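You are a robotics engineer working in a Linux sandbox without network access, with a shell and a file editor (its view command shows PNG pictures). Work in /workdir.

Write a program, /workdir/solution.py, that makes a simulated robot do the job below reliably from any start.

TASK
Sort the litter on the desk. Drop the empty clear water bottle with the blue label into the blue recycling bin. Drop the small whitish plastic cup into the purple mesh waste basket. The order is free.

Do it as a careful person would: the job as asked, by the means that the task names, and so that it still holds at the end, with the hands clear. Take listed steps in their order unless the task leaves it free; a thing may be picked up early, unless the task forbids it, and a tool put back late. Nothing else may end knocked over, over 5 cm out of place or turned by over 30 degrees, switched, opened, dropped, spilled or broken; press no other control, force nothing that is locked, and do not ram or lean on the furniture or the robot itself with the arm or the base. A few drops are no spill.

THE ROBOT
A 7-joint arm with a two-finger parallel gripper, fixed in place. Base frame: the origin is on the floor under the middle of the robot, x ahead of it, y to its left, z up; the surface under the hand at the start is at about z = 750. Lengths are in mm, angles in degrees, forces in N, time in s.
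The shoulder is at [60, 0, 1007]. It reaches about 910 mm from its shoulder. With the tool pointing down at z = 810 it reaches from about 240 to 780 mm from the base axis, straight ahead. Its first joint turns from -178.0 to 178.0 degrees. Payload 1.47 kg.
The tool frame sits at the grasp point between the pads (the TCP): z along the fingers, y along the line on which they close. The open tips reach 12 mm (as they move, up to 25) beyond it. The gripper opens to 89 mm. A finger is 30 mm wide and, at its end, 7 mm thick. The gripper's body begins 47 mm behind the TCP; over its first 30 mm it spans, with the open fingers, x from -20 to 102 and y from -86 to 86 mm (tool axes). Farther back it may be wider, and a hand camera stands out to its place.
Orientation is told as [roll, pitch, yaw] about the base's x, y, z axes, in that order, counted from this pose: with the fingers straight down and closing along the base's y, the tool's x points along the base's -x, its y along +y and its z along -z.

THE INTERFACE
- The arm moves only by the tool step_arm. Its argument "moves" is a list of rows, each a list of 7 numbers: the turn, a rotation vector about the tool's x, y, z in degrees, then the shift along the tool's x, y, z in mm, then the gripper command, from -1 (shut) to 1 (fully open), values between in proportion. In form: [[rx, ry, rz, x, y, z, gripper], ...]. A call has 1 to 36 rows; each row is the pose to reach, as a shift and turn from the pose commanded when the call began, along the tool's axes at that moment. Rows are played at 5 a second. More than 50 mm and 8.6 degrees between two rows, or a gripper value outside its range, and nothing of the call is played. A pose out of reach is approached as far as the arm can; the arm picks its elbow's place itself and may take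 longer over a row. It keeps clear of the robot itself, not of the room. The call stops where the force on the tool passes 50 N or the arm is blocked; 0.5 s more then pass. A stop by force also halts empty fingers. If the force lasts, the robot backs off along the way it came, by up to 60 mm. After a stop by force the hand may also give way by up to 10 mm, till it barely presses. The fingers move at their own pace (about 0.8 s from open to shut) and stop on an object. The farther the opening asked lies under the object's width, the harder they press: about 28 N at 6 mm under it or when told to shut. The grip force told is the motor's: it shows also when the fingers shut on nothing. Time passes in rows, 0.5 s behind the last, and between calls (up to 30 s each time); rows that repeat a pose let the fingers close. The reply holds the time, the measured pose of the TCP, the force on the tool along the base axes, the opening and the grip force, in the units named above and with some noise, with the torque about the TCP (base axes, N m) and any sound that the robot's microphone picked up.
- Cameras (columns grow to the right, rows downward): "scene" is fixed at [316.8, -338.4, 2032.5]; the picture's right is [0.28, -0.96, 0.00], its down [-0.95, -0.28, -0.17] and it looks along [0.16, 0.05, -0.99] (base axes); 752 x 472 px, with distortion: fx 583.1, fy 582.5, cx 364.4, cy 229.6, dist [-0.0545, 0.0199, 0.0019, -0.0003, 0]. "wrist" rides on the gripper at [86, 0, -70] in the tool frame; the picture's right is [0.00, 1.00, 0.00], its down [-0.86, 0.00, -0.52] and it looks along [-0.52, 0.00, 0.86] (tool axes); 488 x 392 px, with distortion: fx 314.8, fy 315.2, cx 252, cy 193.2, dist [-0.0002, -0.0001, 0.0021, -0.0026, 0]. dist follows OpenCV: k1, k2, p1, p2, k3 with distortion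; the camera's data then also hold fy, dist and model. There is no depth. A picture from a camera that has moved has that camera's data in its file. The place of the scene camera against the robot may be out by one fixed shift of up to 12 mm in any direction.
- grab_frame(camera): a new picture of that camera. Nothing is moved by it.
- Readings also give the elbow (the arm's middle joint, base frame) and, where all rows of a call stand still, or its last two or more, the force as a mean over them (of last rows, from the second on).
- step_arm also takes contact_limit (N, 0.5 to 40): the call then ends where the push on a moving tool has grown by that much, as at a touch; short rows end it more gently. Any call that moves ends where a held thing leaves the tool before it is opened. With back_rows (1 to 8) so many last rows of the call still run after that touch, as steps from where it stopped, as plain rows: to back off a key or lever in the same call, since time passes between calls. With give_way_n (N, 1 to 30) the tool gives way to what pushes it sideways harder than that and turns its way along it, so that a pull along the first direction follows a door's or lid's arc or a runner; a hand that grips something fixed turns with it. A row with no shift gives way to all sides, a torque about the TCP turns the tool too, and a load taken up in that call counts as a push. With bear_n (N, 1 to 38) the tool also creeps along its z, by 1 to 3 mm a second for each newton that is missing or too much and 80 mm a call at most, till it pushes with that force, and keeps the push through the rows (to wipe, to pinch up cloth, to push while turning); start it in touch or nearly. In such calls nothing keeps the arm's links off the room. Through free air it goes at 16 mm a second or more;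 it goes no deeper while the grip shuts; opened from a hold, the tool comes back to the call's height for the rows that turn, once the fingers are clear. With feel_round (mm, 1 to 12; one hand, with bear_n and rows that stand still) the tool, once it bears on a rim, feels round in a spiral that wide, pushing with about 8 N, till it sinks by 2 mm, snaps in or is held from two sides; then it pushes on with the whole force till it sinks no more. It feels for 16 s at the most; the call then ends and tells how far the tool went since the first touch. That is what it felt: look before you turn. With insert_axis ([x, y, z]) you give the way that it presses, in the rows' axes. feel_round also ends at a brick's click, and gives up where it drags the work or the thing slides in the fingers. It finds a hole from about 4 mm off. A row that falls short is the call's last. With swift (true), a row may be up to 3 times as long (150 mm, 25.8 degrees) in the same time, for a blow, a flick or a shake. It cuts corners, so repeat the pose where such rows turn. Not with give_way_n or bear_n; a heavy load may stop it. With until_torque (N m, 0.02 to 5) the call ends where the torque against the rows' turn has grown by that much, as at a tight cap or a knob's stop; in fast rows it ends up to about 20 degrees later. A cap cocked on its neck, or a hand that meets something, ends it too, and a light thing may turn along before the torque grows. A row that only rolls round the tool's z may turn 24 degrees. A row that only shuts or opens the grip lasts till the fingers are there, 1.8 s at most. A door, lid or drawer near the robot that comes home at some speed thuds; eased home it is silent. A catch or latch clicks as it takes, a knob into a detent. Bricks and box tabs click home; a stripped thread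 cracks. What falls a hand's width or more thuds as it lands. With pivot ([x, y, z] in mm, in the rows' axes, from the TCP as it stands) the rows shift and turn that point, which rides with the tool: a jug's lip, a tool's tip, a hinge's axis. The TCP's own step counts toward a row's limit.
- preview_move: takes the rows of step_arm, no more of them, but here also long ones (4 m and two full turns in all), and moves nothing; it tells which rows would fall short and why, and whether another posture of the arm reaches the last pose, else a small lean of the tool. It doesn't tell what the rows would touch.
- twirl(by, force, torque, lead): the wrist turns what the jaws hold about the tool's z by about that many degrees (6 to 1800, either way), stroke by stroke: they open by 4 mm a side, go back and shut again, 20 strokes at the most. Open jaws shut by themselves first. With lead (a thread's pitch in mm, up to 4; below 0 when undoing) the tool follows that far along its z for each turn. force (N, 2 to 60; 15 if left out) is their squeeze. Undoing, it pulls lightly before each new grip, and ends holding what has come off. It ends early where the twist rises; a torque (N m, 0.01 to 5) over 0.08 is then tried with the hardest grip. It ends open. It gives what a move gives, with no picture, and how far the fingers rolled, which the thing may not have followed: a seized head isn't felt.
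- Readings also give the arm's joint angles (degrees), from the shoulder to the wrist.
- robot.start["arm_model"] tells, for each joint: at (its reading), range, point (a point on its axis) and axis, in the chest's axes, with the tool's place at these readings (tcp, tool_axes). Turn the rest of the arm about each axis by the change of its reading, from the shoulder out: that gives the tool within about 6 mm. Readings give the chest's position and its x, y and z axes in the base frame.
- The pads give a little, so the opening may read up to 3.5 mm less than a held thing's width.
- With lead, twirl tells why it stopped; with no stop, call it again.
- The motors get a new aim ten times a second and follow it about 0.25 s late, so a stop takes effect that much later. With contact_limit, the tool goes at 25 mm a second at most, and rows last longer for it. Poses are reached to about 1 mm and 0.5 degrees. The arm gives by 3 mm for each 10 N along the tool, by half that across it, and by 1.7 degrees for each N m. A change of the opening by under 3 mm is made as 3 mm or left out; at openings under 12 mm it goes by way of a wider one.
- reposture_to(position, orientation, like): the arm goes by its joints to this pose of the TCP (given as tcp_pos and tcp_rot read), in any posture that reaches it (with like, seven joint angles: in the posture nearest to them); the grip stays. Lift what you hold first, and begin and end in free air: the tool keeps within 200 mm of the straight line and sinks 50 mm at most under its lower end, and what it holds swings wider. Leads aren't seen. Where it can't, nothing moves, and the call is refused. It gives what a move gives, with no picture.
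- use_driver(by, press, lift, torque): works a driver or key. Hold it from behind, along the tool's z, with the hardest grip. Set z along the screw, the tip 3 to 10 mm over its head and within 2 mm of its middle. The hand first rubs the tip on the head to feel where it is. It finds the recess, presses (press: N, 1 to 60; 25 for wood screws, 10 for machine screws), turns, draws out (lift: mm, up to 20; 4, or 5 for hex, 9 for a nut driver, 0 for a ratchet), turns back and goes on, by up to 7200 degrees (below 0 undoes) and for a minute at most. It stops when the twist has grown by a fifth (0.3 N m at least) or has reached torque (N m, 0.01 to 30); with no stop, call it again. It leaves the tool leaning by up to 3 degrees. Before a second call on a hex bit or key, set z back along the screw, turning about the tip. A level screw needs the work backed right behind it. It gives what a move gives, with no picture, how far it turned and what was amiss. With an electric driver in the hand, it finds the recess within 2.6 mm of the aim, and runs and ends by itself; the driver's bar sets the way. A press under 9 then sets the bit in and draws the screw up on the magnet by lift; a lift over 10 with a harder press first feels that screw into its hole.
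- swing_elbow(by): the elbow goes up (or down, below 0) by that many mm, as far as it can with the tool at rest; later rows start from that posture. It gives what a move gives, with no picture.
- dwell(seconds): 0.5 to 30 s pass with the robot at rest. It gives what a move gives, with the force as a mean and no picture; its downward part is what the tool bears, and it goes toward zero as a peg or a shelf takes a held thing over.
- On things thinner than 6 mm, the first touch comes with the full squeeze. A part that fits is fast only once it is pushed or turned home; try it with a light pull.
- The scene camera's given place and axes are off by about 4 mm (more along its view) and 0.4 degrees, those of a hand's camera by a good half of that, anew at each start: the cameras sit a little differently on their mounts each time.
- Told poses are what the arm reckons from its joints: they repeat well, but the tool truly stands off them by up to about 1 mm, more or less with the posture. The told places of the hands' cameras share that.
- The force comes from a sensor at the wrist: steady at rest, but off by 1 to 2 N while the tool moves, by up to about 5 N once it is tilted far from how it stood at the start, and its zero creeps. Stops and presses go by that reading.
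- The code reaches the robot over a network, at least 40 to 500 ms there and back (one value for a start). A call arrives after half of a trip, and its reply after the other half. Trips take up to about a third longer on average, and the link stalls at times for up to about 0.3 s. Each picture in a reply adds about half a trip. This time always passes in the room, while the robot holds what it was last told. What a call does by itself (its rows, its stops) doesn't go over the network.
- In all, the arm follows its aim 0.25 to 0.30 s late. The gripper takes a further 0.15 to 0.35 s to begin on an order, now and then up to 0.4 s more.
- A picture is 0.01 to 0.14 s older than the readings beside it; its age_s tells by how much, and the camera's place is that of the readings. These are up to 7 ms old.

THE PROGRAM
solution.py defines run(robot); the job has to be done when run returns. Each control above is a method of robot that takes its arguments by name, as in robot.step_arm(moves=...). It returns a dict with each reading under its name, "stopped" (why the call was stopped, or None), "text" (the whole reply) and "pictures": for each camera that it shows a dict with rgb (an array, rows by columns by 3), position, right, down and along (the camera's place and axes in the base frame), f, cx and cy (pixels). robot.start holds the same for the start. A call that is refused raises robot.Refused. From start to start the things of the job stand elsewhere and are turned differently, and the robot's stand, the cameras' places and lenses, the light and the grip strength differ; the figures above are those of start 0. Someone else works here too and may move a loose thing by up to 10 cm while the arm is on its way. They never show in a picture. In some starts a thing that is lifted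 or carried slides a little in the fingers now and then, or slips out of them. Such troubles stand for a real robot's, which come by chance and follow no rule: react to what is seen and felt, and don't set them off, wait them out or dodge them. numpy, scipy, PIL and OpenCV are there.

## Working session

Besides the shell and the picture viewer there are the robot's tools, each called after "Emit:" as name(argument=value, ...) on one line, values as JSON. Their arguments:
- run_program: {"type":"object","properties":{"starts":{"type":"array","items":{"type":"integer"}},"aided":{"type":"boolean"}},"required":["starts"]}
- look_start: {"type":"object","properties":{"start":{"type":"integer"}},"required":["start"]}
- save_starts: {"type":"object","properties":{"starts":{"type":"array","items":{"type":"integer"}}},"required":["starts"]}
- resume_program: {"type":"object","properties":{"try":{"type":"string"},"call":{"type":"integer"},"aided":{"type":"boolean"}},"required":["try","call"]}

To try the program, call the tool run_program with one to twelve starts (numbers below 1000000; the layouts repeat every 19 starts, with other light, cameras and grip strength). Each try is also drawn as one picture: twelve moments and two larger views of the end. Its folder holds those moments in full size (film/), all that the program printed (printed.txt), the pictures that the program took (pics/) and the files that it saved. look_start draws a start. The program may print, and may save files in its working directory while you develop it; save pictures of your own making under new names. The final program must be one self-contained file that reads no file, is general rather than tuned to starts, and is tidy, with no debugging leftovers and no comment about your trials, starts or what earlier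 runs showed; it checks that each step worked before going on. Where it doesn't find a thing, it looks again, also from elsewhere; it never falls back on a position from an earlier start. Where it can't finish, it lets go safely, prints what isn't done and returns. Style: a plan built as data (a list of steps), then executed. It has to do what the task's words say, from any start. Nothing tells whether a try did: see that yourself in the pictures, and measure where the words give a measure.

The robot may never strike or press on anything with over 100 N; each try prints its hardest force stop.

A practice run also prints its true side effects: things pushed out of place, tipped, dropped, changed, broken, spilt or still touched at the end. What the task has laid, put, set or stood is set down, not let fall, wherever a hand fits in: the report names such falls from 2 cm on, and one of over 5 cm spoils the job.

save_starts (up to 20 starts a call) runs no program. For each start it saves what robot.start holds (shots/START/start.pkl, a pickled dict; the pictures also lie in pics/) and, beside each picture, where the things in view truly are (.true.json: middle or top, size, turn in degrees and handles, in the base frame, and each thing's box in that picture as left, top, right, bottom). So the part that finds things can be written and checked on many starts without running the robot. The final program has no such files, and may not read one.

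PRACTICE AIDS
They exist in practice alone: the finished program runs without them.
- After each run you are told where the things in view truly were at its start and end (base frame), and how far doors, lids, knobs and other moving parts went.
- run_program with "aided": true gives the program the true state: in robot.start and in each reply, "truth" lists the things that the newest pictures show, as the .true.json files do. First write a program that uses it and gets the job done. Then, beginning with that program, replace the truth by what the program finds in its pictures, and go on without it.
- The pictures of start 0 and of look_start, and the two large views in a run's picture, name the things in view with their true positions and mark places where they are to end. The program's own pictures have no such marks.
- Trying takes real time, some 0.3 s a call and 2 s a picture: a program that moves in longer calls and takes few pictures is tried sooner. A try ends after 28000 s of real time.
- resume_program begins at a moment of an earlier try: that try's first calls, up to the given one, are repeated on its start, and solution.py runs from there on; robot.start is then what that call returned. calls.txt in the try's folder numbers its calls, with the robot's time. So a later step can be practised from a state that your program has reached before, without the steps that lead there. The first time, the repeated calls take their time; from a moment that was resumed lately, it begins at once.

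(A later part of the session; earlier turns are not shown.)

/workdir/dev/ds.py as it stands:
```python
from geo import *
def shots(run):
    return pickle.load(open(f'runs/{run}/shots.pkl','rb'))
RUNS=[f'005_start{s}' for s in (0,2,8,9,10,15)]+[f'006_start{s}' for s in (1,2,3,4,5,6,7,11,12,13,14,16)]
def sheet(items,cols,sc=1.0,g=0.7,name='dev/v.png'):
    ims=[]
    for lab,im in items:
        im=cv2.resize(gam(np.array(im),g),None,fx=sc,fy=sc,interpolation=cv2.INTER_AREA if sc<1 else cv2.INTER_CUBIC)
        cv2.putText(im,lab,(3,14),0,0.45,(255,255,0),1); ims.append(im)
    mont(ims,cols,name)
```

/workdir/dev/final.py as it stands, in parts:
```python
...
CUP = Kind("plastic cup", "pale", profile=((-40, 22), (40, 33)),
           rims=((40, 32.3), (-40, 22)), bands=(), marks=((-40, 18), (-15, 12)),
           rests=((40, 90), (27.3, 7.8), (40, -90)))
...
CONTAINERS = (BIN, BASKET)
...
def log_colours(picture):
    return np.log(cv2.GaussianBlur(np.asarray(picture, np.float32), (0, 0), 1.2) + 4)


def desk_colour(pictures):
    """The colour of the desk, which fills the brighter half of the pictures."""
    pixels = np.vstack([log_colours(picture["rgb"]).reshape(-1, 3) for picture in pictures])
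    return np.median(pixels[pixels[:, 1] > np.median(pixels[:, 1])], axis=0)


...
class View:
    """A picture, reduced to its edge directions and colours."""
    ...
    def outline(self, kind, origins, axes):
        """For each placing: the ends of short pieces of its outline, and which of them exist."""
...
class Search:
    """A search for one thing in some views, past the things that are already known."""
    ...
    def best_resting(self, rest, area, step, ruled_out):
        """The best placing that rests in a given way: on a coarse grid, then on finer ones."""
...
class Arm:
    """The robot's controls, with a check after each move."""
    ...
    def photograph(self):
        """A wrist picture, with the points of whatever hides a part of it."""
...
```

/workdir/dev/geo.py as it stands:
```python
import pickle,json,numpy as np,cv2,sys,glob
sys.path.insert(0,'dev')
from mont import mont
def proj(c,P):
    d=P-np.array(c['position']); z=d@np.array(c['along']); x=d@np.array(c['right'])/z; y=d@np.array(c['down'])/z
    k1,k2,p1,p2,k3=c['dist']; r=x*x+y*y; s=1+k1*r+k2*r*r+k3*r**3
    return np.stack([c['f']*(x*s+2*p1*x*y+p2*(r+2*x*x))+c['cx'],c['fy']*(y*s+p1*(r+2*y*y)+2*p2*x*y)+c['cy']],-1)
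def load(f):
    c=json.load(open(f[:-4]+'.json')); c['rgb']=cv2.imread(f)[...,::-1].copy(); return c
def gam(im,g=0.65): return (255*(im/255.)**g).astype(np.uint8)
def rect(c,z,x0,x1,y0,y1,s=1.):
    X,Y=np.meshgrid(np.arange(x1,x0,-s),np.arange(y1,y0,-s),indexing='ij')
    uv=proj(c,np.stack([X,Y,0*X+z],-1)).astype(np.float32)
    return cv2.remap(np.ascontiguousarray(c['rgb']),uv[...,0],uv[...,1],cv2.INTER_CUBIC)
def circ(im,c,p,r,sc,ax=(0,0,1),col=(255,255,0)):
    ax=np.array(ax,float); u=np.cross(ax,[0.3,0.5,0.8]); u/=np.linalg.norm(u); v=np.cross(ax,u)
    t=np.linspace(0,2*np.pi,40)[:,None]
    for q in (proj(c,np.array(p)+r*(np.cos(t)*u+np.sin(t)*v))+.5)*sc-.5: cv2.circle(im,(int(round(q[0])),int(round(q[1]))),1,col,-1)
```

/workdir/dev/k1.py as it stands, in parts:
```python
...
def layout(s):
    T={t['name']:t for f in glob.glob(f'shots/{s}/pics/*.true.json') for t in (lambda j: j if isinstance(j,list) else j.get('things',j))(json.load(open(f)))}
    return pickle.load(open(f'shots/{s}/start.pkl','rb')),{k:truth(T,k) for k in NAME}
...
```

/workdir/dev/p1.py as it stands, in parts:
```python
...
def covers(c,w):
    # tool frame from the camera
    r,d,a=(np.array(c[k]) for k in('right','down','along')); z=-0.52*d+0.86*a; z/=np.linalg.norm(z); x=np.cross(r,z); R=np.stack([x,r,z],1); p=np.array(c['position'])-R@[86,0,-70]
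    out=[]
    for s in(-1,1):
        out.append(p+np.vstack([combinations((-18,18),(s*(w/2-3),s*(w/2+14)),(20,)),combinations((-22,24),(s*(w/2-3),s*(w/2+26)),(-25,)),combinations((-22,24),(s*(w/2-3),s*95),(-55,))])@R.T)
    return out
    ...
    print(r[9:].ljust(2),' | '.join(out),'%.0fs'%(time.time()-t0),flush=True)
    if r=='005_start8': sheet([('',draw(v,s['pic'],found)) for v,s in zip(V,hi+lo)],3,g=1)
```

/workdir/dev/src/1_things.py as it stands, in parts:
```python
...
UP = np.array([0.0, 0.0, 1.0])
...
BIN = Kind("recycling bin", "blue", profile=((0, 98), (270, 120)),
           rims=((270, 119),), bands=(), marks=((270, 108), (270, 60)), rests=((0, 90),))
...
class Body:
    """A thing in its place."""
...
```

Emit:
run_program(starts=[2,9,16,8], aided=true)

```text
start 2: the program ran to its end; ended at 205 s after 153 calls; force stops 0; side effects: none; picture: runs/011_start2/film.png
truly, at the start (base frame, mm): empty water bottle middle [610.0, 219.0, 781.0], turned 89.0 degrees; recycling bin middle [558.0, 15.0, 885.0], turned 3.0 degrees; plastic cup middle [431.0, 228.0, 790.0], turned 84.0 degrees; waste basket middle [502.0, -555.0, 872.0], turned -106.0 degrees
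truly, at the end (base frame, mm): empty water bottle middle [609.0, 224.0, 781.0], turned 90.0 degrees; recycling bin middle [558.0, 15.0, 885.0], turned 3.0 degrees; plastic cup middle [547.0, -562.0, 794.0], turned 9.0 degrees; waste basket middle [502.0, -555.0, 872.0], turned -106.0 degrees
truly, parts that move: small power strip switch turns from -12 (shut) to 12 (open) degrees: 12 at the start, 12 to 12 on the way, 12 at the end; fan rotor turns from 0 (shut) to 360 (open) degrees: -0 at the start, -0 to -0 on the way, -0 at the end; fan head turns from -6 (shut) to 35 (open) degrees: -0.3 at the start, -0.3 to -0.3 on the way, -0.3 at the end; fan speed dial turns from 0 (shut) to 90 (open) degrees: 0 at the start, 0 to 0 on the way, 0 at the end; fan clip lever turns from 0 (shut) to 26 (open) degrees: -0 at the start, -0 to -0 on the way, -0 at the end
release (water bottle): lost sight of the recycling bin
release (water bottle): lost sight of the recycling bin
release (water bottle): lost sight of the recycling bin
release (water bottle): lost sight of the recycling bin
release (water bottle): lost sight of the recycling bin
release (water bottle): lost sight of the recycling bin
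release (water bottle): lost sight of the recycling bin
release (water bottle): lost sight of the recycling bin
release (water bottle): lost sight of the recycling bin
release (water bottle): lost sight of the recycling bin
Done: dropped the plastic cup into the waste basket.
NOT DONE: could not get the water bottle into the recycling bin.

start 9: the program ran to its end; ended at 145 s after 152 calls; force stops 0; side effects: none; picture: runs/011_start9/film.png
truly, at the start (base frame, mm): empty water bottle middle [710.0, 169.0, 781.0], turned 89.0 degrees; recycling bin middle [660.0, -200.0, 885.0], turned -90.0 degrees; plastic cup middle [466.0, -168.0, 790.0], turned -160.0 degrees; waste basket middle [620.0, -627.0, 872.0], turned 143.0 degrees
truly, at the end (base frame, mm): empty water bottle middle [709.0, 170.0, 781.0], turned 88.0 degrees; recycling bin middle [660.0, -200.0, 885.0], turned -90.0 degrees; plastic cup middle [625.0, -673.0, 794.0], turned -76.0 degrees; waste basket middle [620.0, -627.0, 872.0], turned 143.0 degrees
truly, parts that move: fan rotor turns from 0 (shut) to 360 (open) degrees: -0 at the start, -0 to -0 on the way, -0 at the end; fan head turns from -6 (shut) to 35 (open) degrees: -0.3 at the start, -0.3 to -0.3 on the way, -0.3 at the end; fan speed dial turns from 0 (shut) to 90 (open) degrees: 0 at the start, 0 to 0 on the way, 0 at the end; fan clip lever turns from 0 (shut) to 26 (open) degrees: -0 at the start, -0 to -0 on the way, -0 at the end; small power strip switch turns from -12 (shut) to 12 (open) degrees: 12 at the start, 12 to 12 on the way, 12 at the end
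release (water bottle): lost sight of the recycling bin
release (water bottle): lost sight of the recycling bin
release (water bottle): lost sight of the recycling bin
release (water bottle): lost sight of the recycling bin
release (water bottle): lost sight of the recycling bin
release (water bottle): lost sight of the recycling bin
release (water bottle): lost sight of the recycling bin
release (water bottle): lost sight of the recycling bin
release (water bottle): lost sight of the recycling bin
release (water bottle): lost sight of the recycling bin
Done: dropped the plastic cup into the waste basket.
NOT DONE: could not get the water bottle into the recycling bin.

start 16: the program ran to its end; ended at 212 s after 152 calls; force stops 0; side effects: none; picture: runs/011_start16/film.png
truly, at the start (base frame, mm): empty water bottle middle [610.0, 219.0, 781.0], turned 89.0 degrees; recycling bin middle [540.0, -71.0, 885.0], turned -175.0 degrees; plastic cup middle [335.0, -84.0, 790.0], turned -149.0 degrees; waste basket middle [464.0, -353.0, 872.0], turned 73.0 degrees
truly, at the end (base frame, mm): empty water bottle middle [611.0, 219.0, 781.0], turned 89.0 degrees; recycling bin middle [540.0, -71.0, 885.0], turned -175.0 degrees; plastic cup middle [470.0, -400.0, 794.0], turned -58.0 degrees; waste basket middle [464.0, -353.0, 872.0], turned 73.0 degrees
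truly, parts that move: fan rotor turns from 0 (shut) to 360 (open) degrees: -0 at the start, -0 to -0 on the way, -0 at the end; fan head turns from -6 (shut) to 35 (open) degrees: -0.3 at the start, -0.3 to -0.3 on the way, -0.3 at the end; fan speed dial turns from 0 (shut) to 90 (open) degrees: 0 at the start, 0 to 0 on the way, 0 at the end; fan clip lever turns from 0 (shut) to 26 (open) degrees: -0 at the start, -0 to -0 on the way, -0 at the end; small power strip switch turns from -12 (shut) to 12 (open) degrees: 12 at the start, 12 to 12 on the way, 12 at the end
release (water bottle): lost sight of the recycling bin
release (water bottle): lost sight of the recycling bin
release (water bottle): lost sight of the recycling bin
release (water bottle): lost sight of the recycling bin
release (water bottle): lost sight of the recycling bin
release (water bottle): lost sight of the recycling bin
release (water bottle): lost sight of the recycling bin
release (water bottle): lost sight of the recycling bin
release (water bottle): lost sight of the recycling bin
release (water bottle): lost sight of the recycling bin
Done: dropped the plastic cup into the waste basket.
NOT DONE: could not get the water bottle into the recycling bin.

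start 8: the program ran to its end; ended at 169 s after 150 calls; force stops 0; side effects: bottle is still touched; picture: runs/011_start8/film.png
truly, at the start (base frame, mm): empty water bottle middle [660.0, 169.0, 781.0], turned 89.0 degrees; recycling bin middle [610.0, -200.0, 885.0], turned -90.0 degrees; plastic cup middle [349.0, -91.0, 790.0], turned -156.0 degrees; waste basket middle [548.0, -574.0, 872.0], turned 1.0 degrees
truly, at the end (base frame, mm): empty water bottle middle [458.0, -1.0, 1279.0], turned 29.0 degrees; recycling bin middle [610.0, -200.0, 885.0], turned -90.0 degrees; plastic cup middle [595.0, -572.0, 794.0], turned 133.0 degrees; waste basket middle [548.0, -574.0, 872.0], turned 1.0 degrees
truly, parts that move: fan rotor turns from 0 (shut) to 360 (open) degrees: -0 at the start, -0 to -0 on the way, -0 at the end; fan head turns from -6 (shut) to 35 (open) degrees: -0.3 at the start, -0.3 to -0.3 on the way, -0.3 at the end; fan speed dial turns from 0 (shut) to 90 (open) degrees: 0 at the start, 0 to 0 on the way, 0 at the end; fan clip lever turns from 0 (shut) to 26 (open) degrees: -0 at the start, -0 to -0 on the way, -0 at the end; small power strip switch turns from -12 (shut) to 12 (open) degrees: 12 at the start, 12 to 12 on the way, 12 at the end
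release (water bottle): lost sight of the recycling bin
release (water bottle): lost sight of the recycling bin
release (water bottle): lost sight of the recycling bin
release (water bottle): lost sight of the recycling bin
release (water bottle): lost sight of the recycling bin
release (water bottle): lost sight of the recycling bin
release (water bottle): lost sight of the recycling bin
release (water bottle): lost sight of the recycling bin
release (water bottle): lost sight of the recycling bin
release (water bottle): lost sight of the recycling bin
Done: dropped the plastic cup into the waste basket.
NOT DONE: could not get the water bottle into the recycling bin.
```

```bash
cd /workdir; sed -n 1,125p runs/011_start8/log.txt | cut -c1-170; tail -14 runs/011_start8/log.txt | cut -c1-220
cat > dev/ds2.py <<'E'
import sys,time,pickle,glob; sys.path.insert(0,'dev')
from ds import sheet,gam,mont
from final import *
def load(run): return pickle.load(open(f'runs/{run}/shots.pkl','rb'))
class FakeRobot:
    def grab_frame(s,camera): return dict(pictures=dict(wrist=s.pic))
def view(D,s):
    a=Arm.__new__(Arm); a.reading=s['reading']; a.load=s['load']; a.robot=FakeRobot(); a.robot.pic=s['pic']; p,c=a.photograph(); return View(p,D['white'],c)
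def draw(v,pic,bodies=()):
    im=gam(np.array(pic['rgb'])); im[v.open==0]=im[v.open==0]//2+np.uint8([40,0,0])
    for b in bodies:
        A,B,sh=v.outline(b.kind,b.origin[None],b.axis[None])
        for q in ((A+B)/2)[sh]:
            if np.abs(q).max()<2000: cv2.circle(im,tuple(int(round(x)) for x in q),1,(255,255,0),-1)
    return im
E
cat > dev/x.py <<'E'
from ds2 import *
D=load('011_start8'); it=[]; last=None
for s in D['shots']:
    if s['tag']!=last and s['tag']!='find' or s is D['shots'][0]: it.append((s['tag'],draw(view(D,s),s['pic'])))
    last=s['tag']
sheet(it[:8],4,0.8,g=1)
E
python3 dev/x.py
```

```text
== find
1 step 0.8 [314, -340, 1211] J [-53, -4, 0, 80, 0, 103, 127] F [0.0, 0.0, 0.1] w 88.8 f 0.1
2 repo 4.1 [341, -312, 1300] J [-47, -38, -1, 118, -1, 52, 0] F [0.3, -0.7, -0.6] w 88.8 f 0.1
4 repo 6.5 [465, -109, 1301] J [-15, -34, 0, 111, 0, 61, 0] F [0.7, -0.1, -0.8] w 88.8 f 0.0
6 repo 8.3 [454, 143, 1300] J [19, -34, 0, 111, 0, 61, 0] F [1.0, 0.1, -0.3] w 88.8 f 0.1
8 repo 10.6 [363, 212, 1151] J [35, -40, 0, 130, 0, 65, 0] F [0.6, 0.1, -0.3] w 88.8 f 0.2
10 repo 13.1 [431, 0, 1150] J [0, -39, 0, 130, 0, 65, 0] F [0.6, 0.1, -0.6] w 88.8 f 0.1
12 repo 14.8 [362, -212, 1150] J [-34, -40, -1, 130, 0, 65, 0] F [0.2, -0.4, -0.7] w 88.8 f 0.1
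    see recycling bin 90 6 fit 0.63 ([608.0, -199.0], 0) err [-2.0, 1.0] tilt 0 0.4s
    see waste basket 90 6 fit 0.42 ([548.0, -573.0], 0) err [-0.0, 1.0] tilt 0 0.4s
    see water bottle 0 6 fit 0.44 ([630.0, 170.0], 180) err [0.0, 1.0] tilt 90 0.6s
    see plastic cup 90 6 fit 0.42 ([348.0, -88.0], 0) err [-1.0, 3.0] tilt 0 1.8s
    see plastic cup 7.8 6 fit 0.32 ([777.0, -616.0], 102) err [428.0, -525.0] tilt 0 14.9s
    see plastic cup -90 6 fit 0.21 ([339.0, -98.0], 0) err [-10.0, -7.0] tilt 0 1.5s
== approach
14 step 35.5 [363, -212, 1150] J [-34, -40, -1, 130, 0, 65, 0] F [0.4, -0.5, -0.9] w 88.8 f 0.1
15 repo 37.6 [347, -88, 1130] J [-17, -59, 0, 145, 0, 64, 0] F [0.7, -0.3, -0.6] w 88.8 f 0.1
    see plastic cup 90 1 fit 0.53 ([349.0, -88.0], 0) err [-0.0, 3.0] tilt 0 0.1s
    see plastic cup 90 1 fit 0.52 ([349.0, -89.0], 0) err [-0.0, 2.0] tilt 0 0.1s
    choose take the plastic cup 597 max room 100
    CHOSE take the plastic cup room 50 cost 0
18 repo 40.8 [359, -52, 1130] J [-9, -31, 3, 119, -5, 94, 8] F [-0.2, -0.6, -0.4] w 88.8 f 0.2
19 step 42.6 [358, -52, 900] J [-9, -28, 4, 154, -7, 54, 13] F [-0.3, -0.2, -0.3] w 88.8 f 0.0
    way [[359.0, -52.0, 1130.0, -1.0, -7.0, -5.0], [359.0, -52.0, 900.0, -1.0, -7.0, -5.0], [356.0, -61.0, 826.0, -0.0, -7.0, -3.0]]
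== grasp
    see plastic cup 90 1 fit 0.43 ([347.0, -89.0], 0) err [-2.0, 2.0] tilt 0 0.1s
    see plastic cup 7.8 1 fit 0.34 ([324.0, -92.0], 135) err [-25.0, -1.0] tilt 0 0.4s
    see plastic cup -90 1 fit 0.18 ([331.0, -79.0], 0) err [-18.0, 12.0] tilt 0 0.1s
    see plastic cup 90 1 fit 0.39 ([347.0, -89.0], 0) err [-2.0, 2.0] tilt 0 0.1s
    see plastic cup 7.8 1 fit 0.32 ([323.0, -91.0], 135) err [-26.0, -0.0] tilt 0 0.4s
    see plastic cup -90 1 fit 0.20 ([330.0, -91.0], 0) err [-19.0, -0.0] tilt 0 0.1s
    choose take the plastic cup 199 max room 59
    CHOSE take the plastic cup room 53 cost 5
22 step 45.8 [357, -52, 900] J [-9, -28, 4, 155, -6, 54, 12] F [-0.2, -0.4, -0.3] w 33.5 f 0.0
23 step 49.4 [354, -60, 826] J [-11, -18, 4, 161, -10, 38, 15] F [-0.3, -0.5, -0.1] w 33.5 f 0.1
24 step 50.7 [354, -60, 826] J [-11, -18, 4, 161, -10, 38, 15] F [-0.2, -0.6, -0.2] w 13.5 f 0.0
25 step 51.7 [354, -60, 826] J [-11, -18, 4, 161, -10, 38, 15] F [-0.2, -0.4, -0.1] w 7.5 f 6.8
== lift
26 step 53.3 [357, -52, 901] J [-9, -28, 3, 155, -6, 54, 13] F [0.0, -0.5, -0.4] w 7.5 f 7.1
27 step 55.6 [359, -51, 1130] J [-9, -31, 3, 119, -6, 94, 9] F [-0.2, -0.3, -0.4] w 7.5 f 5.7
== carry
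    choose reach into the waste basket 180 max room 50
    CHOSE reach into the waste basket room 48 cost 1
28 step 57.1 [359, -51, 1151] J [-9, -30, 4, 114, -6, 97, 8] F [-0.1, -0.8, -0.4] w 7.5 f 6.0
29 step 63.2 [563, -556, 1150] J [-39, 34, -16, 55, 12, 57, 26] F [-0.1, -0.8, -1.1] w 7.2 f 5.7
== release
    see waste basket 90 1 fit 0.52 ([554.0, -562.0], 0) err [6.0, 12.0] tilt 0 0.0s
    see waste basket 90 1 fit 0.51 ([554.0, -562.0], 0) err [6.0, 12.0] tilt 0 0.0s
    choose reach into the waste basket 180 max room 64
    CHOSE reach into the waste basket room 55 cost 1
32 step 65.1 [568, -546, 1149] J [-38, 33, -16, 58, 11, 56, 25] F [-0.1, -1.0, -0.9] w 7.2 f 5.8
33 step 70.7 [570, -546, 1044] J [-37, 35, -16, 69, 12, 48, 24] F [-0.1, -0.3, -0.7] w 7.2 f 5.4
34 step 72.4 [569, -546, 1044] J [-37, 35, -16, 69, 12, 48, 24] F [0.1, -0.5, -0.4] w 88.8 f 0.1 heard: thud
35 step 74.4 [569, -546, 1150] J [-38, 33, -16, 57, 12, 56, 25] F [0.1, -1.0, -0.8] w 88.8 f 0.0
== confirm
36 step 76.0 [569, -546, 1151] J [-38, 33, -16, 56, 12, 56, 25] F [-0.1, -0.7, -0.7] w 88.8 f 0.1
37 repo 77.3 [528, -532, 1169] J [-48, 28, -1, 58, 0, 64, 0] F [0.3, -1.2, -1.0] w 88.8 f 0.0
== find
39 step 78.3 [528, -532, 1170] J [-48, 28, -1, 58, 1, 64, 0] F [0.2, -1.0, -0.8] w 88.8 f 0.1
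40 repo 80.5 [341, -312, 1300] J [-46, -38, -1, 117, -2, 52, 1] F [0.2, -1.0, -0.9] w 88.8 f 0.1
42 repo 82.9 [466, -110, 1300] J [-14, -33, 0, 110, 0, 61, 0] F [0.7, -0.2, -1.3] w 88.8 f 0.0
44 repo 84.6 [454, 144, 1300] J [20, -34, 0, 111, 0, 61, 0] F [0.7, 0.2, -0.7] w 88.8 f 0.0
46 repo 86.7 [364, 212, 1151] J [35, -39, 0, 130, 0, 65, 0] F [0.4, 0.1, -0.6] w 88.8 f 0.1
48 repo 88.5 [430, -1, 1150] J [0, -39, 0, 130, 0, 65, 0] F [0.5, -0.2, -0.9] w 88.8 f 0.2
50 repo 91.0 [364, -212, 1150] J [-34, -40, -1, 130, -1, 64, 1] F [0.0, -0.6, -0.8] w 88.8 f 0.1
    see recycling bin 90 6 fit 0.63 ([609.0, -198.0], 0) err [-1.0, 2.0] tilt 0 0.4s
    see waste basket 90 6 fit 0.42 ([549.0, -575.0], 0) err [1.0, -1.0] tilt 0 0.4s
    see water bottle 0 6 fit 0.45 ([630.0, 170.0], 180) err [0.0, 1.0] tilt 90 0.5s
== approach
52 step 93.5 [364, -212, 1150] J [-34, -40, -1, 130, -1, 64, 1] F [0.0, -0.6, -0.8] w 88.8 f 0.0
53 repo 96.2 [592, 158, 1130] J [15, -7, 2, 110, 0, 48, 0] F [0.7, -0.1, -0.3] w 88.8 f 0.1
    see water bottle 0 1 fit 0.50 ([629.0, 170.0], 180) err [-1.0, 1.0] tilt 90 0.1s
    see water bottle 0 1 fit 0.49 ([629.0, 170.0], 180) err [-1.0, 1.0] tilt 90 0.1s
    choose take the water bottle 69 max room 100
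    CHOSE take the water bottle room 100 cost 1
56 repo 99.5 [641, 170, 1130] J [16, 27, 1, 55, 0, 93, 17] F [0.0, -0.3, -0.4] w 88.8 f 0.1
57 step 101.7 [639, 169, 858] J [15, 32, 1, 91, -1, 57, 17] F [-0.2, -0.2, -0.4] w 88.8 f 0.0
    way [[641.0, 170.0, 1130.0, 5.0, 0.0, -16.0], [641.0, 170.0, 858.0, -0.0, 0.0, -16.0], [641.0, 170.0, 784.0, -0.0, 0.0, -16.0]]
== grasp
    see water bottle 0 1 fit 0.48 ([626.0, 170.0], 180) err [-4.0, 1.0] tilt 90 0.1s
    see water bottle 0 1 fit 0.49 ([628.0, 170.0], 180) err [-2.0, 1.0] tilt 90 0.1s
    choose take the water bottle 23 max room 100
    CHOSE take the water bottle room 100 cost 3
60 step 103.7 [641, 170, 859] J [16, 32, 1, 91, -1, 57, 17] F [0.3, -0.4, -0.2] w 86.0 f 0.1
61 step 107.4 [640, 171, 783] J [15, 38, 1, 94, -1, 48, 17] F [0.3, -0.1, -0.1] w 86.0 f 0.0
62 step 108.6 [640, 171, 784] J [15, 38, 1, 94, -1, 48, 17] F [0.1, 0.0, -0.2] w 64.8 f 0.1
63 step 110.1 [640, 170, 783] J [15, 38, 1, 94, -1, 48, 17] F [0.0, -0.1, -0.1] w 58.8 f 6.7
== lift
64 step 111.9 [640, 170, 859] J [16, 32, 1, 91, -1, 57, 17] F [0.0, -0.3, -0.5] w 58.8 f 6.2
65 step 114.6 [640, 169, 1129] J [15, 26, 2, 56, -1, 92, 17] F [0.0, -0.2, -1.2] w 58.5 f 6.6
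== carry
    choose reach into the recycling bin 180 max room 54
    CHOSE reach into the recycling bin room 37 cost 2
66 step 116.7 [641, 169, 1157] J [15, 24, 2, 56, 0, 91, 16] F [0.2, 0.1, -0.7] w 58.8 f 6.4
67 step 120.4 [593, -190, 1158] J [-10, -15, -11, 132, -13, 3, 10] F [0.8, 0.3, -0.9] w 58.8 f 6.2
== release
    see recycling bin 90 1 fit 0.00 None  0.0s
    see recycling bin 90 1 fit 0.00 None  0.0s
    see recycling bin 90 1 fit 0.00 None  0.0s
    see recycling bin 90 1 fit 0.00 None  0.0s
    see recycling bin 90 1 fit 0.00 None  0.0s
    see recycling bin 90 1 fit 0.00 None  0.0s
SETBACK release lost sight of the recycling bin
== back_off
== carry
    choose reach into the recycling bin 180 max room 56
    CHOSE reach into the recycling bin room 37 cost 2
74 step 123.0 [593, -190, 1156] J [-10, -15, -11, 132, -13, 3, 10] F [0.8, -0.5, -1.1] w 58.8 f 6.2
75 step 123.8 [594, -190, 1157] J [-11, -15, -10, 132, -13, 2, 11] F [0.7, -0.6, -1.0] w 58.8 f 6.9
== release
    see recycling bin 90 1 fit 0.00 None  0.0s
    see recycling bin 90 1 fit 0.00 None  0.0s
    see recycling bin 90 1 fit 0.00 None  0.0s
    see recycling bin 90 1 fit 0.00 None  0.0s
    see recycling bin 90 1 fit 0.00 None  0.0s
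    see recycling bin 90 1 fit 0.00 None  0.0s
SETBACK release lost sight of the recycling bin
== back_off
== carry
    choose reach into the recycling bin 180 max room 56
    CHOSE reach into the recycling bin room 37 cost 2
82 step 126.3 [594, -190, 1158] J [-11, -15, -10, 132, -13, 2, 11] F [0.8, -0.6, -1.0] w 58.8 f 6.1
83 step 127.2 [594, -191, 1156] J [-12, -15, -10, 132, -14, 3, 11] F [0.7, -0.3, -1.0] w 58.8 f 6.7
== release
    see recycling bin 90 1 fit 0.00 None  0.0s
    see recycling bin 90 1 fit 0.00 None  0.0s
    see recycling bin 90 1 fit 0.00 None  0.0s
    see recycling bin 90 1 fit 0.00 None  0.0s
    see recycling bin 90 1 fit 0.00 None  0.0s
SETBACK release lost sight of the recycling bin
== back_off
== put_back
146 repo 156.9 [641, 170, 1130] J [15, 27, 2, 55, -1, 93, 17] F [0.0, -0.2, -0.7] w 58.8 f 6.6
147 step 159.7 [640, 170, 858] J [15, 32, 2, 91, -1, 57, 17] F [0.1, -0.4, -0.6] w 58.8 f 6.7
148 step 163.6 [641, 169, 789] J [15, 38, 2, 94, -2, 48, 17] F [0.4, -0.5, 0.5] w 58.8 f 6.9 stopped in row 4: the force on the tool changed by as much as was asked; the commanded pose now lies on the row's line, as far 
SETBACK put_back the arm was stopped: stopped in row 4: the force on the tool changed by as much as was asked; the commanded pose now lies on the row's line, as far along as the tool got
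== swing_to
149 step 166.6 [640, 169, 1129] J [15, 27, 2, 55, -1, 93, 17] F [0.3, -0.1, -0.4] w 58.8 f 6.1
150 repo 168.6 [440, 0, 1280] J [0, -29, 0, 100, 0, 83, 0] F [0.3, -0.3, -0.5] w 58.8 f 6.4
```

View /workdir/dev/v.png

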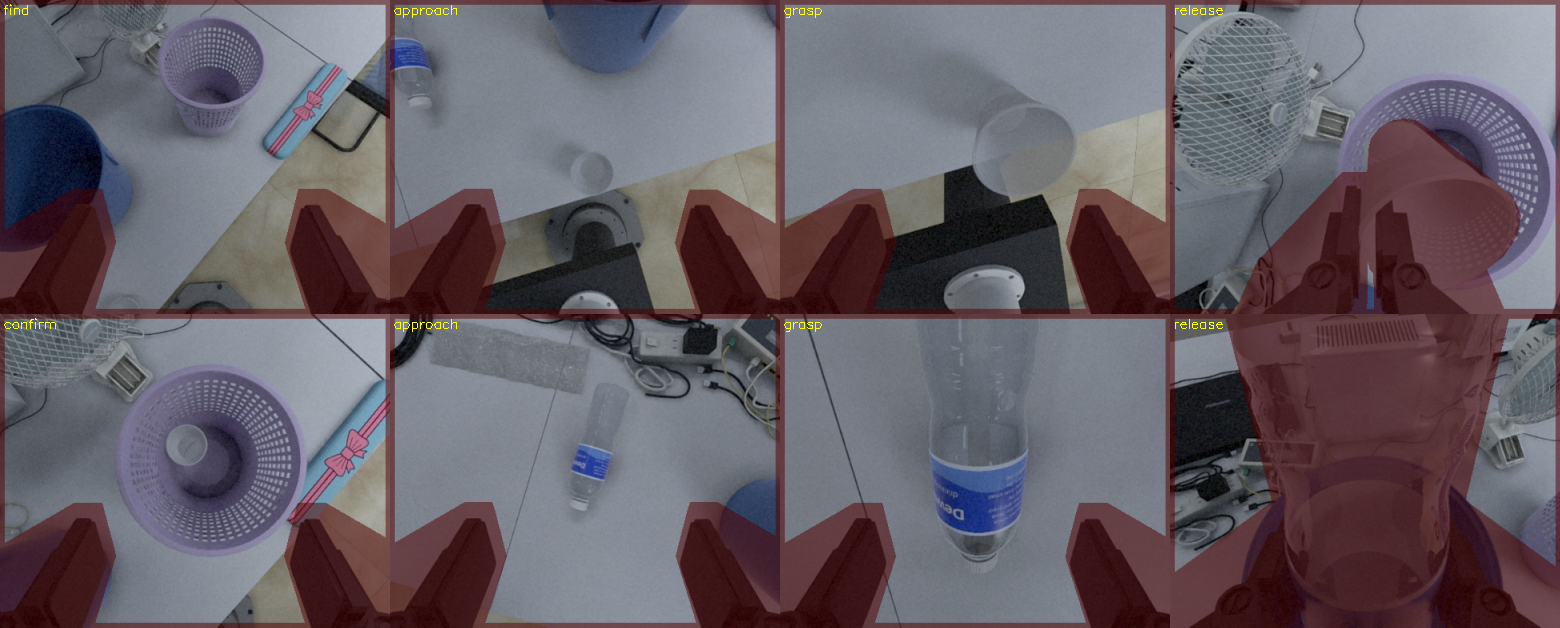

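```bash
cd /workdir; cat > dev/x.py <<'E'
from ds2 import *
it=[];it2=[]
for r in (2,9,16,8):
    D=load(f'011_start{r}'); s=[s for s in D['shots'] if s['tag']=='release'][-1]; s['load']=None; v=view(D,s)
    b=Body(BIN,np.array([*s['T']['recycling bin']['centre'][:2],750.]),UP)
    it.append((str(r),draw(v,s['pic'],[b])))
    L=log_colours(s['pic']['rgb'])-D['white']; q=L[...,2]-L[...,0]
    it2.append(('',cv2.applyColorMap(np.clip(q*255/0.8,0,255).astype(np.uint8),cv2.COLORMAP_JET)[...,::-1]))
sheet(it+it2,4,0.8,g=1)
E
python3 dev/x.py
```

```text
(no output)
```

View /workdir/dev/v.png

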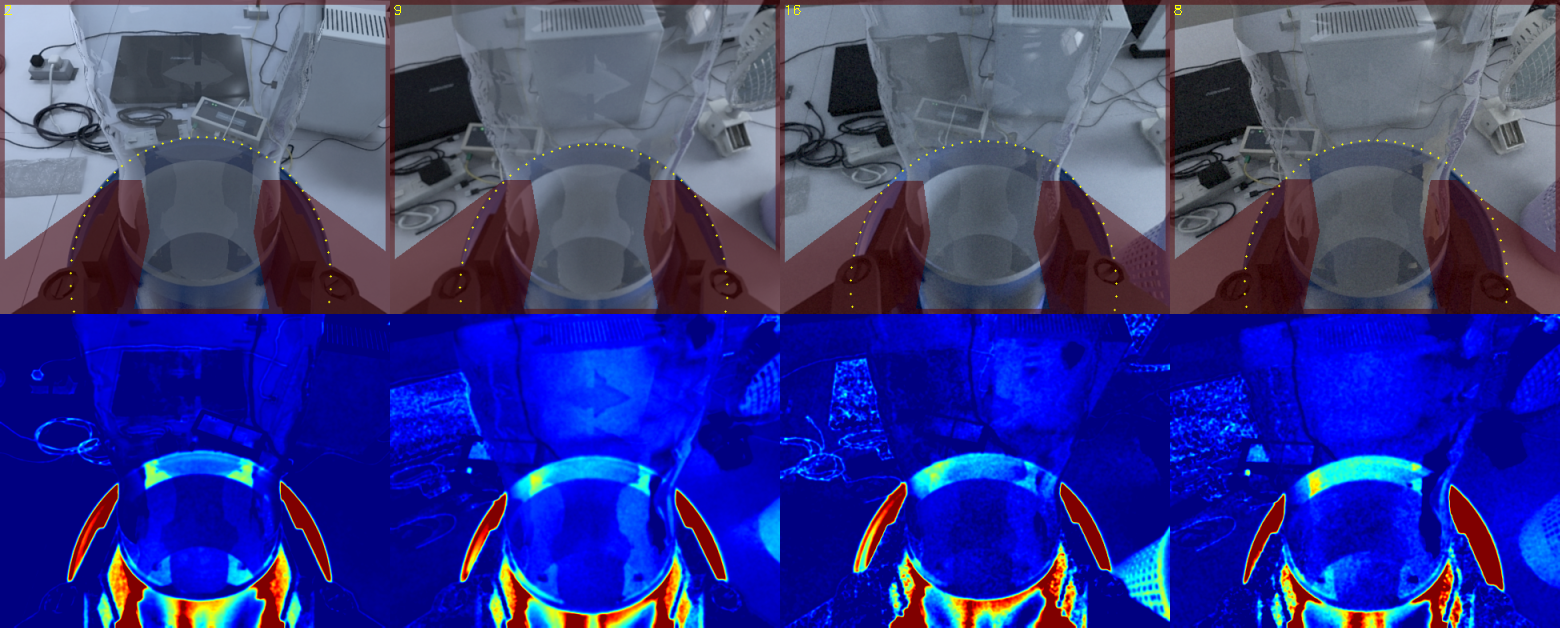

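```bash
cd /workdir; cat > dev/x.py <<'E'
from k1 import *
from ds2 import draw,sheet
np.set_printoptions(precision=1)
it=[]
for s in range(19):
    st,B=layout(s); pic=st['pictures']['scene']; v=View(pic,desk_colour([pic]),[]); out=[]; found=[]
    for k in CONTAINERS:
        fit,b=Search(k,[v],[]).best_resting(k.rests[0],[(c-130,c+130) for c in B[k].origin[:2]],4.0,[])
        out.append('%.2f %s'%(fit,b and (b.origin-B[k].origin)[:2])); found+=[b] if b else []
    print(s,*out)
    if s in(2,4,6,9,13,16): it.append((str(s),draw(v,pic,found)))
sheet(it,3,0.7,g=1)
E
python3 dev/x.py
cat > dev/p3.py <<'E'
import sys; sys.path.insert(0,'dev')
import final
from final import *
from ds import shots
from p1 import covers
from dataclasses import replace
def make(s1,s2,s3,k):
    def edge_directions(rgb):
        grey = np.sqrt(rgb.mean(axis=2) + 10)
        detail = cv2.GaussianBlur(grey, (0, 0), s1) - cv2.GaussianBlur(grey, (0, 0), s2)
        dx, dy = (cv2.Sobel(detail, cv2.CV_32F, *order, scale=1 / 8) for order in ((1, 0), (0, 1)))
        tensor = cv2.GaussianBlur(np.dstack([dy * dy - dx * dx, -2 * dx * dy, dx * dx + dy * dy]), (0, 0), s3)
        return tensor[..., :2] / (tensor[..., 2:] + k * np.percentile(tensor[..., 2], 30) + 3e-5)
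    return edge_directions
data=[]
for r in ('005_start8','005_start15','005_start10','006_start14'):
    S=shots(r); white=desk_colour([s['pic'] for s in S if s['tag']=='high'])
    for tag in ('top','near880'): data.append((white,[s for s in S if s['tag']==tag and s['n']<35][-1]))
for par,rims in (((.9,4,1.1,2),((40,32.3),(-40,22))),((1.2,4,1.1,2),((40,32.3),(-40,22))),((1.2,4,1.6,1),((40,32.3),(-40,22))),((.9,4,1.6,1),((40,32.3),(-40,22))),((1.5,5,1.5,1),((40,32.3),(-40,22))),((1.2,4,1.1,1),((40,33.3),(40,31.3),(-40,22))),((1.2,4,1.1,1),((40,33.3),(-40,22))),((1.2,4,1.1,1),((40,32.3),(-38,21))),((1.2,4,1.1,1),((40,31.3),(-38,21)))):
    final.edge_directions=make(*par); K=replace(CUP,rims=rims); out=[]
    for white,s in data:
        v=View(s['pic'],white,covers(s['pic'],89)); c=np.array(s['T']['plastic cup']['centre']); area=[(x-100,x+100) for x in c[:2]]
        f,b=Search(K,[v],[]).best_resting(K.rests[0],area,3.,[]); f2,_=Search(K,[v],[]).best_resting(K.rests[0],area,3.,[b.origin]); f3,_=Search(K,[v],[]).best_resting(K.rests[1],area,3.,[])
        out.append('%2.0f/%2.0f/%2.0f'%(100*f,100*f2,100*f3))
    print(par,rims,'\n   ',*out)
E
python3 dev/p3.py
```

```text
0 0.80 [-2.   5.5] 0.82 [ 0.5 -0.5]
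1 0.86 [3.5 0.5] 0.83 [-2.5 -7. ]
2 0.88 [-3.5 -6.5] 0.82 [ 0.5 -8. ]
3 0.67 [ 11.5 -16. ] 0.80 [  6.5 -14. ]
4 0.84 [ -4.5 -16.5] 0.77 [ -7.5 -18. ]
5 0.88 [ 9.5 -3. ] 0.82 [ 10.5 -10.5]
6 0.82 [-7.   8.5] 0.82 [-11.5   4. ]
7 0.85 [-6.5 10.5] 0.86 [-11.5   4.5]
8 0.88 [-5.  3.] 0.77 [-8.  -3.5]
9 0.84 [-2.5  5. ] 0.86 [-9.5 -0.5]
10 0.84 [-9.   8.5] 0.81 [-7.   1.5]
11 0.82 [6.5 4.5] 0.81 [ 3.  -1.5]
12 0.86 [1.  8.5] 0.78 [0.5 4.5]
13 0.80 [ 6.5 -2.5] 0.85 [ 6.5 -5.5]
14 0.85 [  2.5 -11.5] 0.73 [10.5 -9.5]
15 0.89 [-1.5  1. ] 0.81 [-5.  -5.5]
16 0.87 [ -1.  -17.5] 0.84 [  2.  -21.5]
17 0.86 [-7.  -5.5] 0.78 [ -2.5 -13. ]
18 0.83 [ -4. -15.] 0.74 [ -0.5 -19.5]
(0.9, 4, 1.1, 2) ((40, 32.3), (-40, 22)) 
    48/15/30 40/24/29 47/16/31 36/16/37 60/17/38 51/16/39 71/19/36 48/16/30
(1.2, 4, 1.1, 2) ((40, 32.3), (-40, 22)) 
    52/15/32 43/25/31 49/18/34 38/17/38 61/17/39 53/16/40 73/21/36 53/18/30
(1.2, 4, 1.6, 1) ((40, 32.3), (-40, 22)) 
    56/17/34 48/26/32 56/17/35 42/17/39 64/16/40 57/17/40 75/21/37 58/18/31
(0.9, 4, 1.6, 1) ((40, 32.3), (-40, 22)) 
    53/16/33 45/24/30 53/17/33 39/18/37 63/17/39 56/16/40 74/20/36 53/17/30
(1.5, 5, 1.5, 1) ((40, 32.3), (-40, 22)) 
    59/18/36 52/28/35 59/18/38 47/20/41 64/15/39 58/16/41 76/25/40 64/21/33
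(1.2, 4, 1.1, 1) ((40, 33.3), (40, 31.3), (-40, 22)) 
    57/18/43 45/23/38 55/20/45 40/20/54 65/15/41 57/21/38 76/22/51 56/19/42
(1.2, 4, 1.1, 1) ((40, 33.3), (-40, 22)) 
    59/19/34 54/28/34 58/19/37 49/19/41 65/18/40 61/18/40 78/22/38 61/19/33
(1.2, 4, 1.1, 1) ((40, 32.3), (-38, 21)) 
    55/18/37 45/25/35 54/19/36 41/20/42 63/18/41 56/17/42 76/25/41 58/20/33
(1.2, 4, 1.1, 1) ((40, 31.3), (-38, 21)) 
    52/17/37 38/26/36 49/20/37 38/17/42 62/17/42 49/17/42 71/22/41 51/19/34
```

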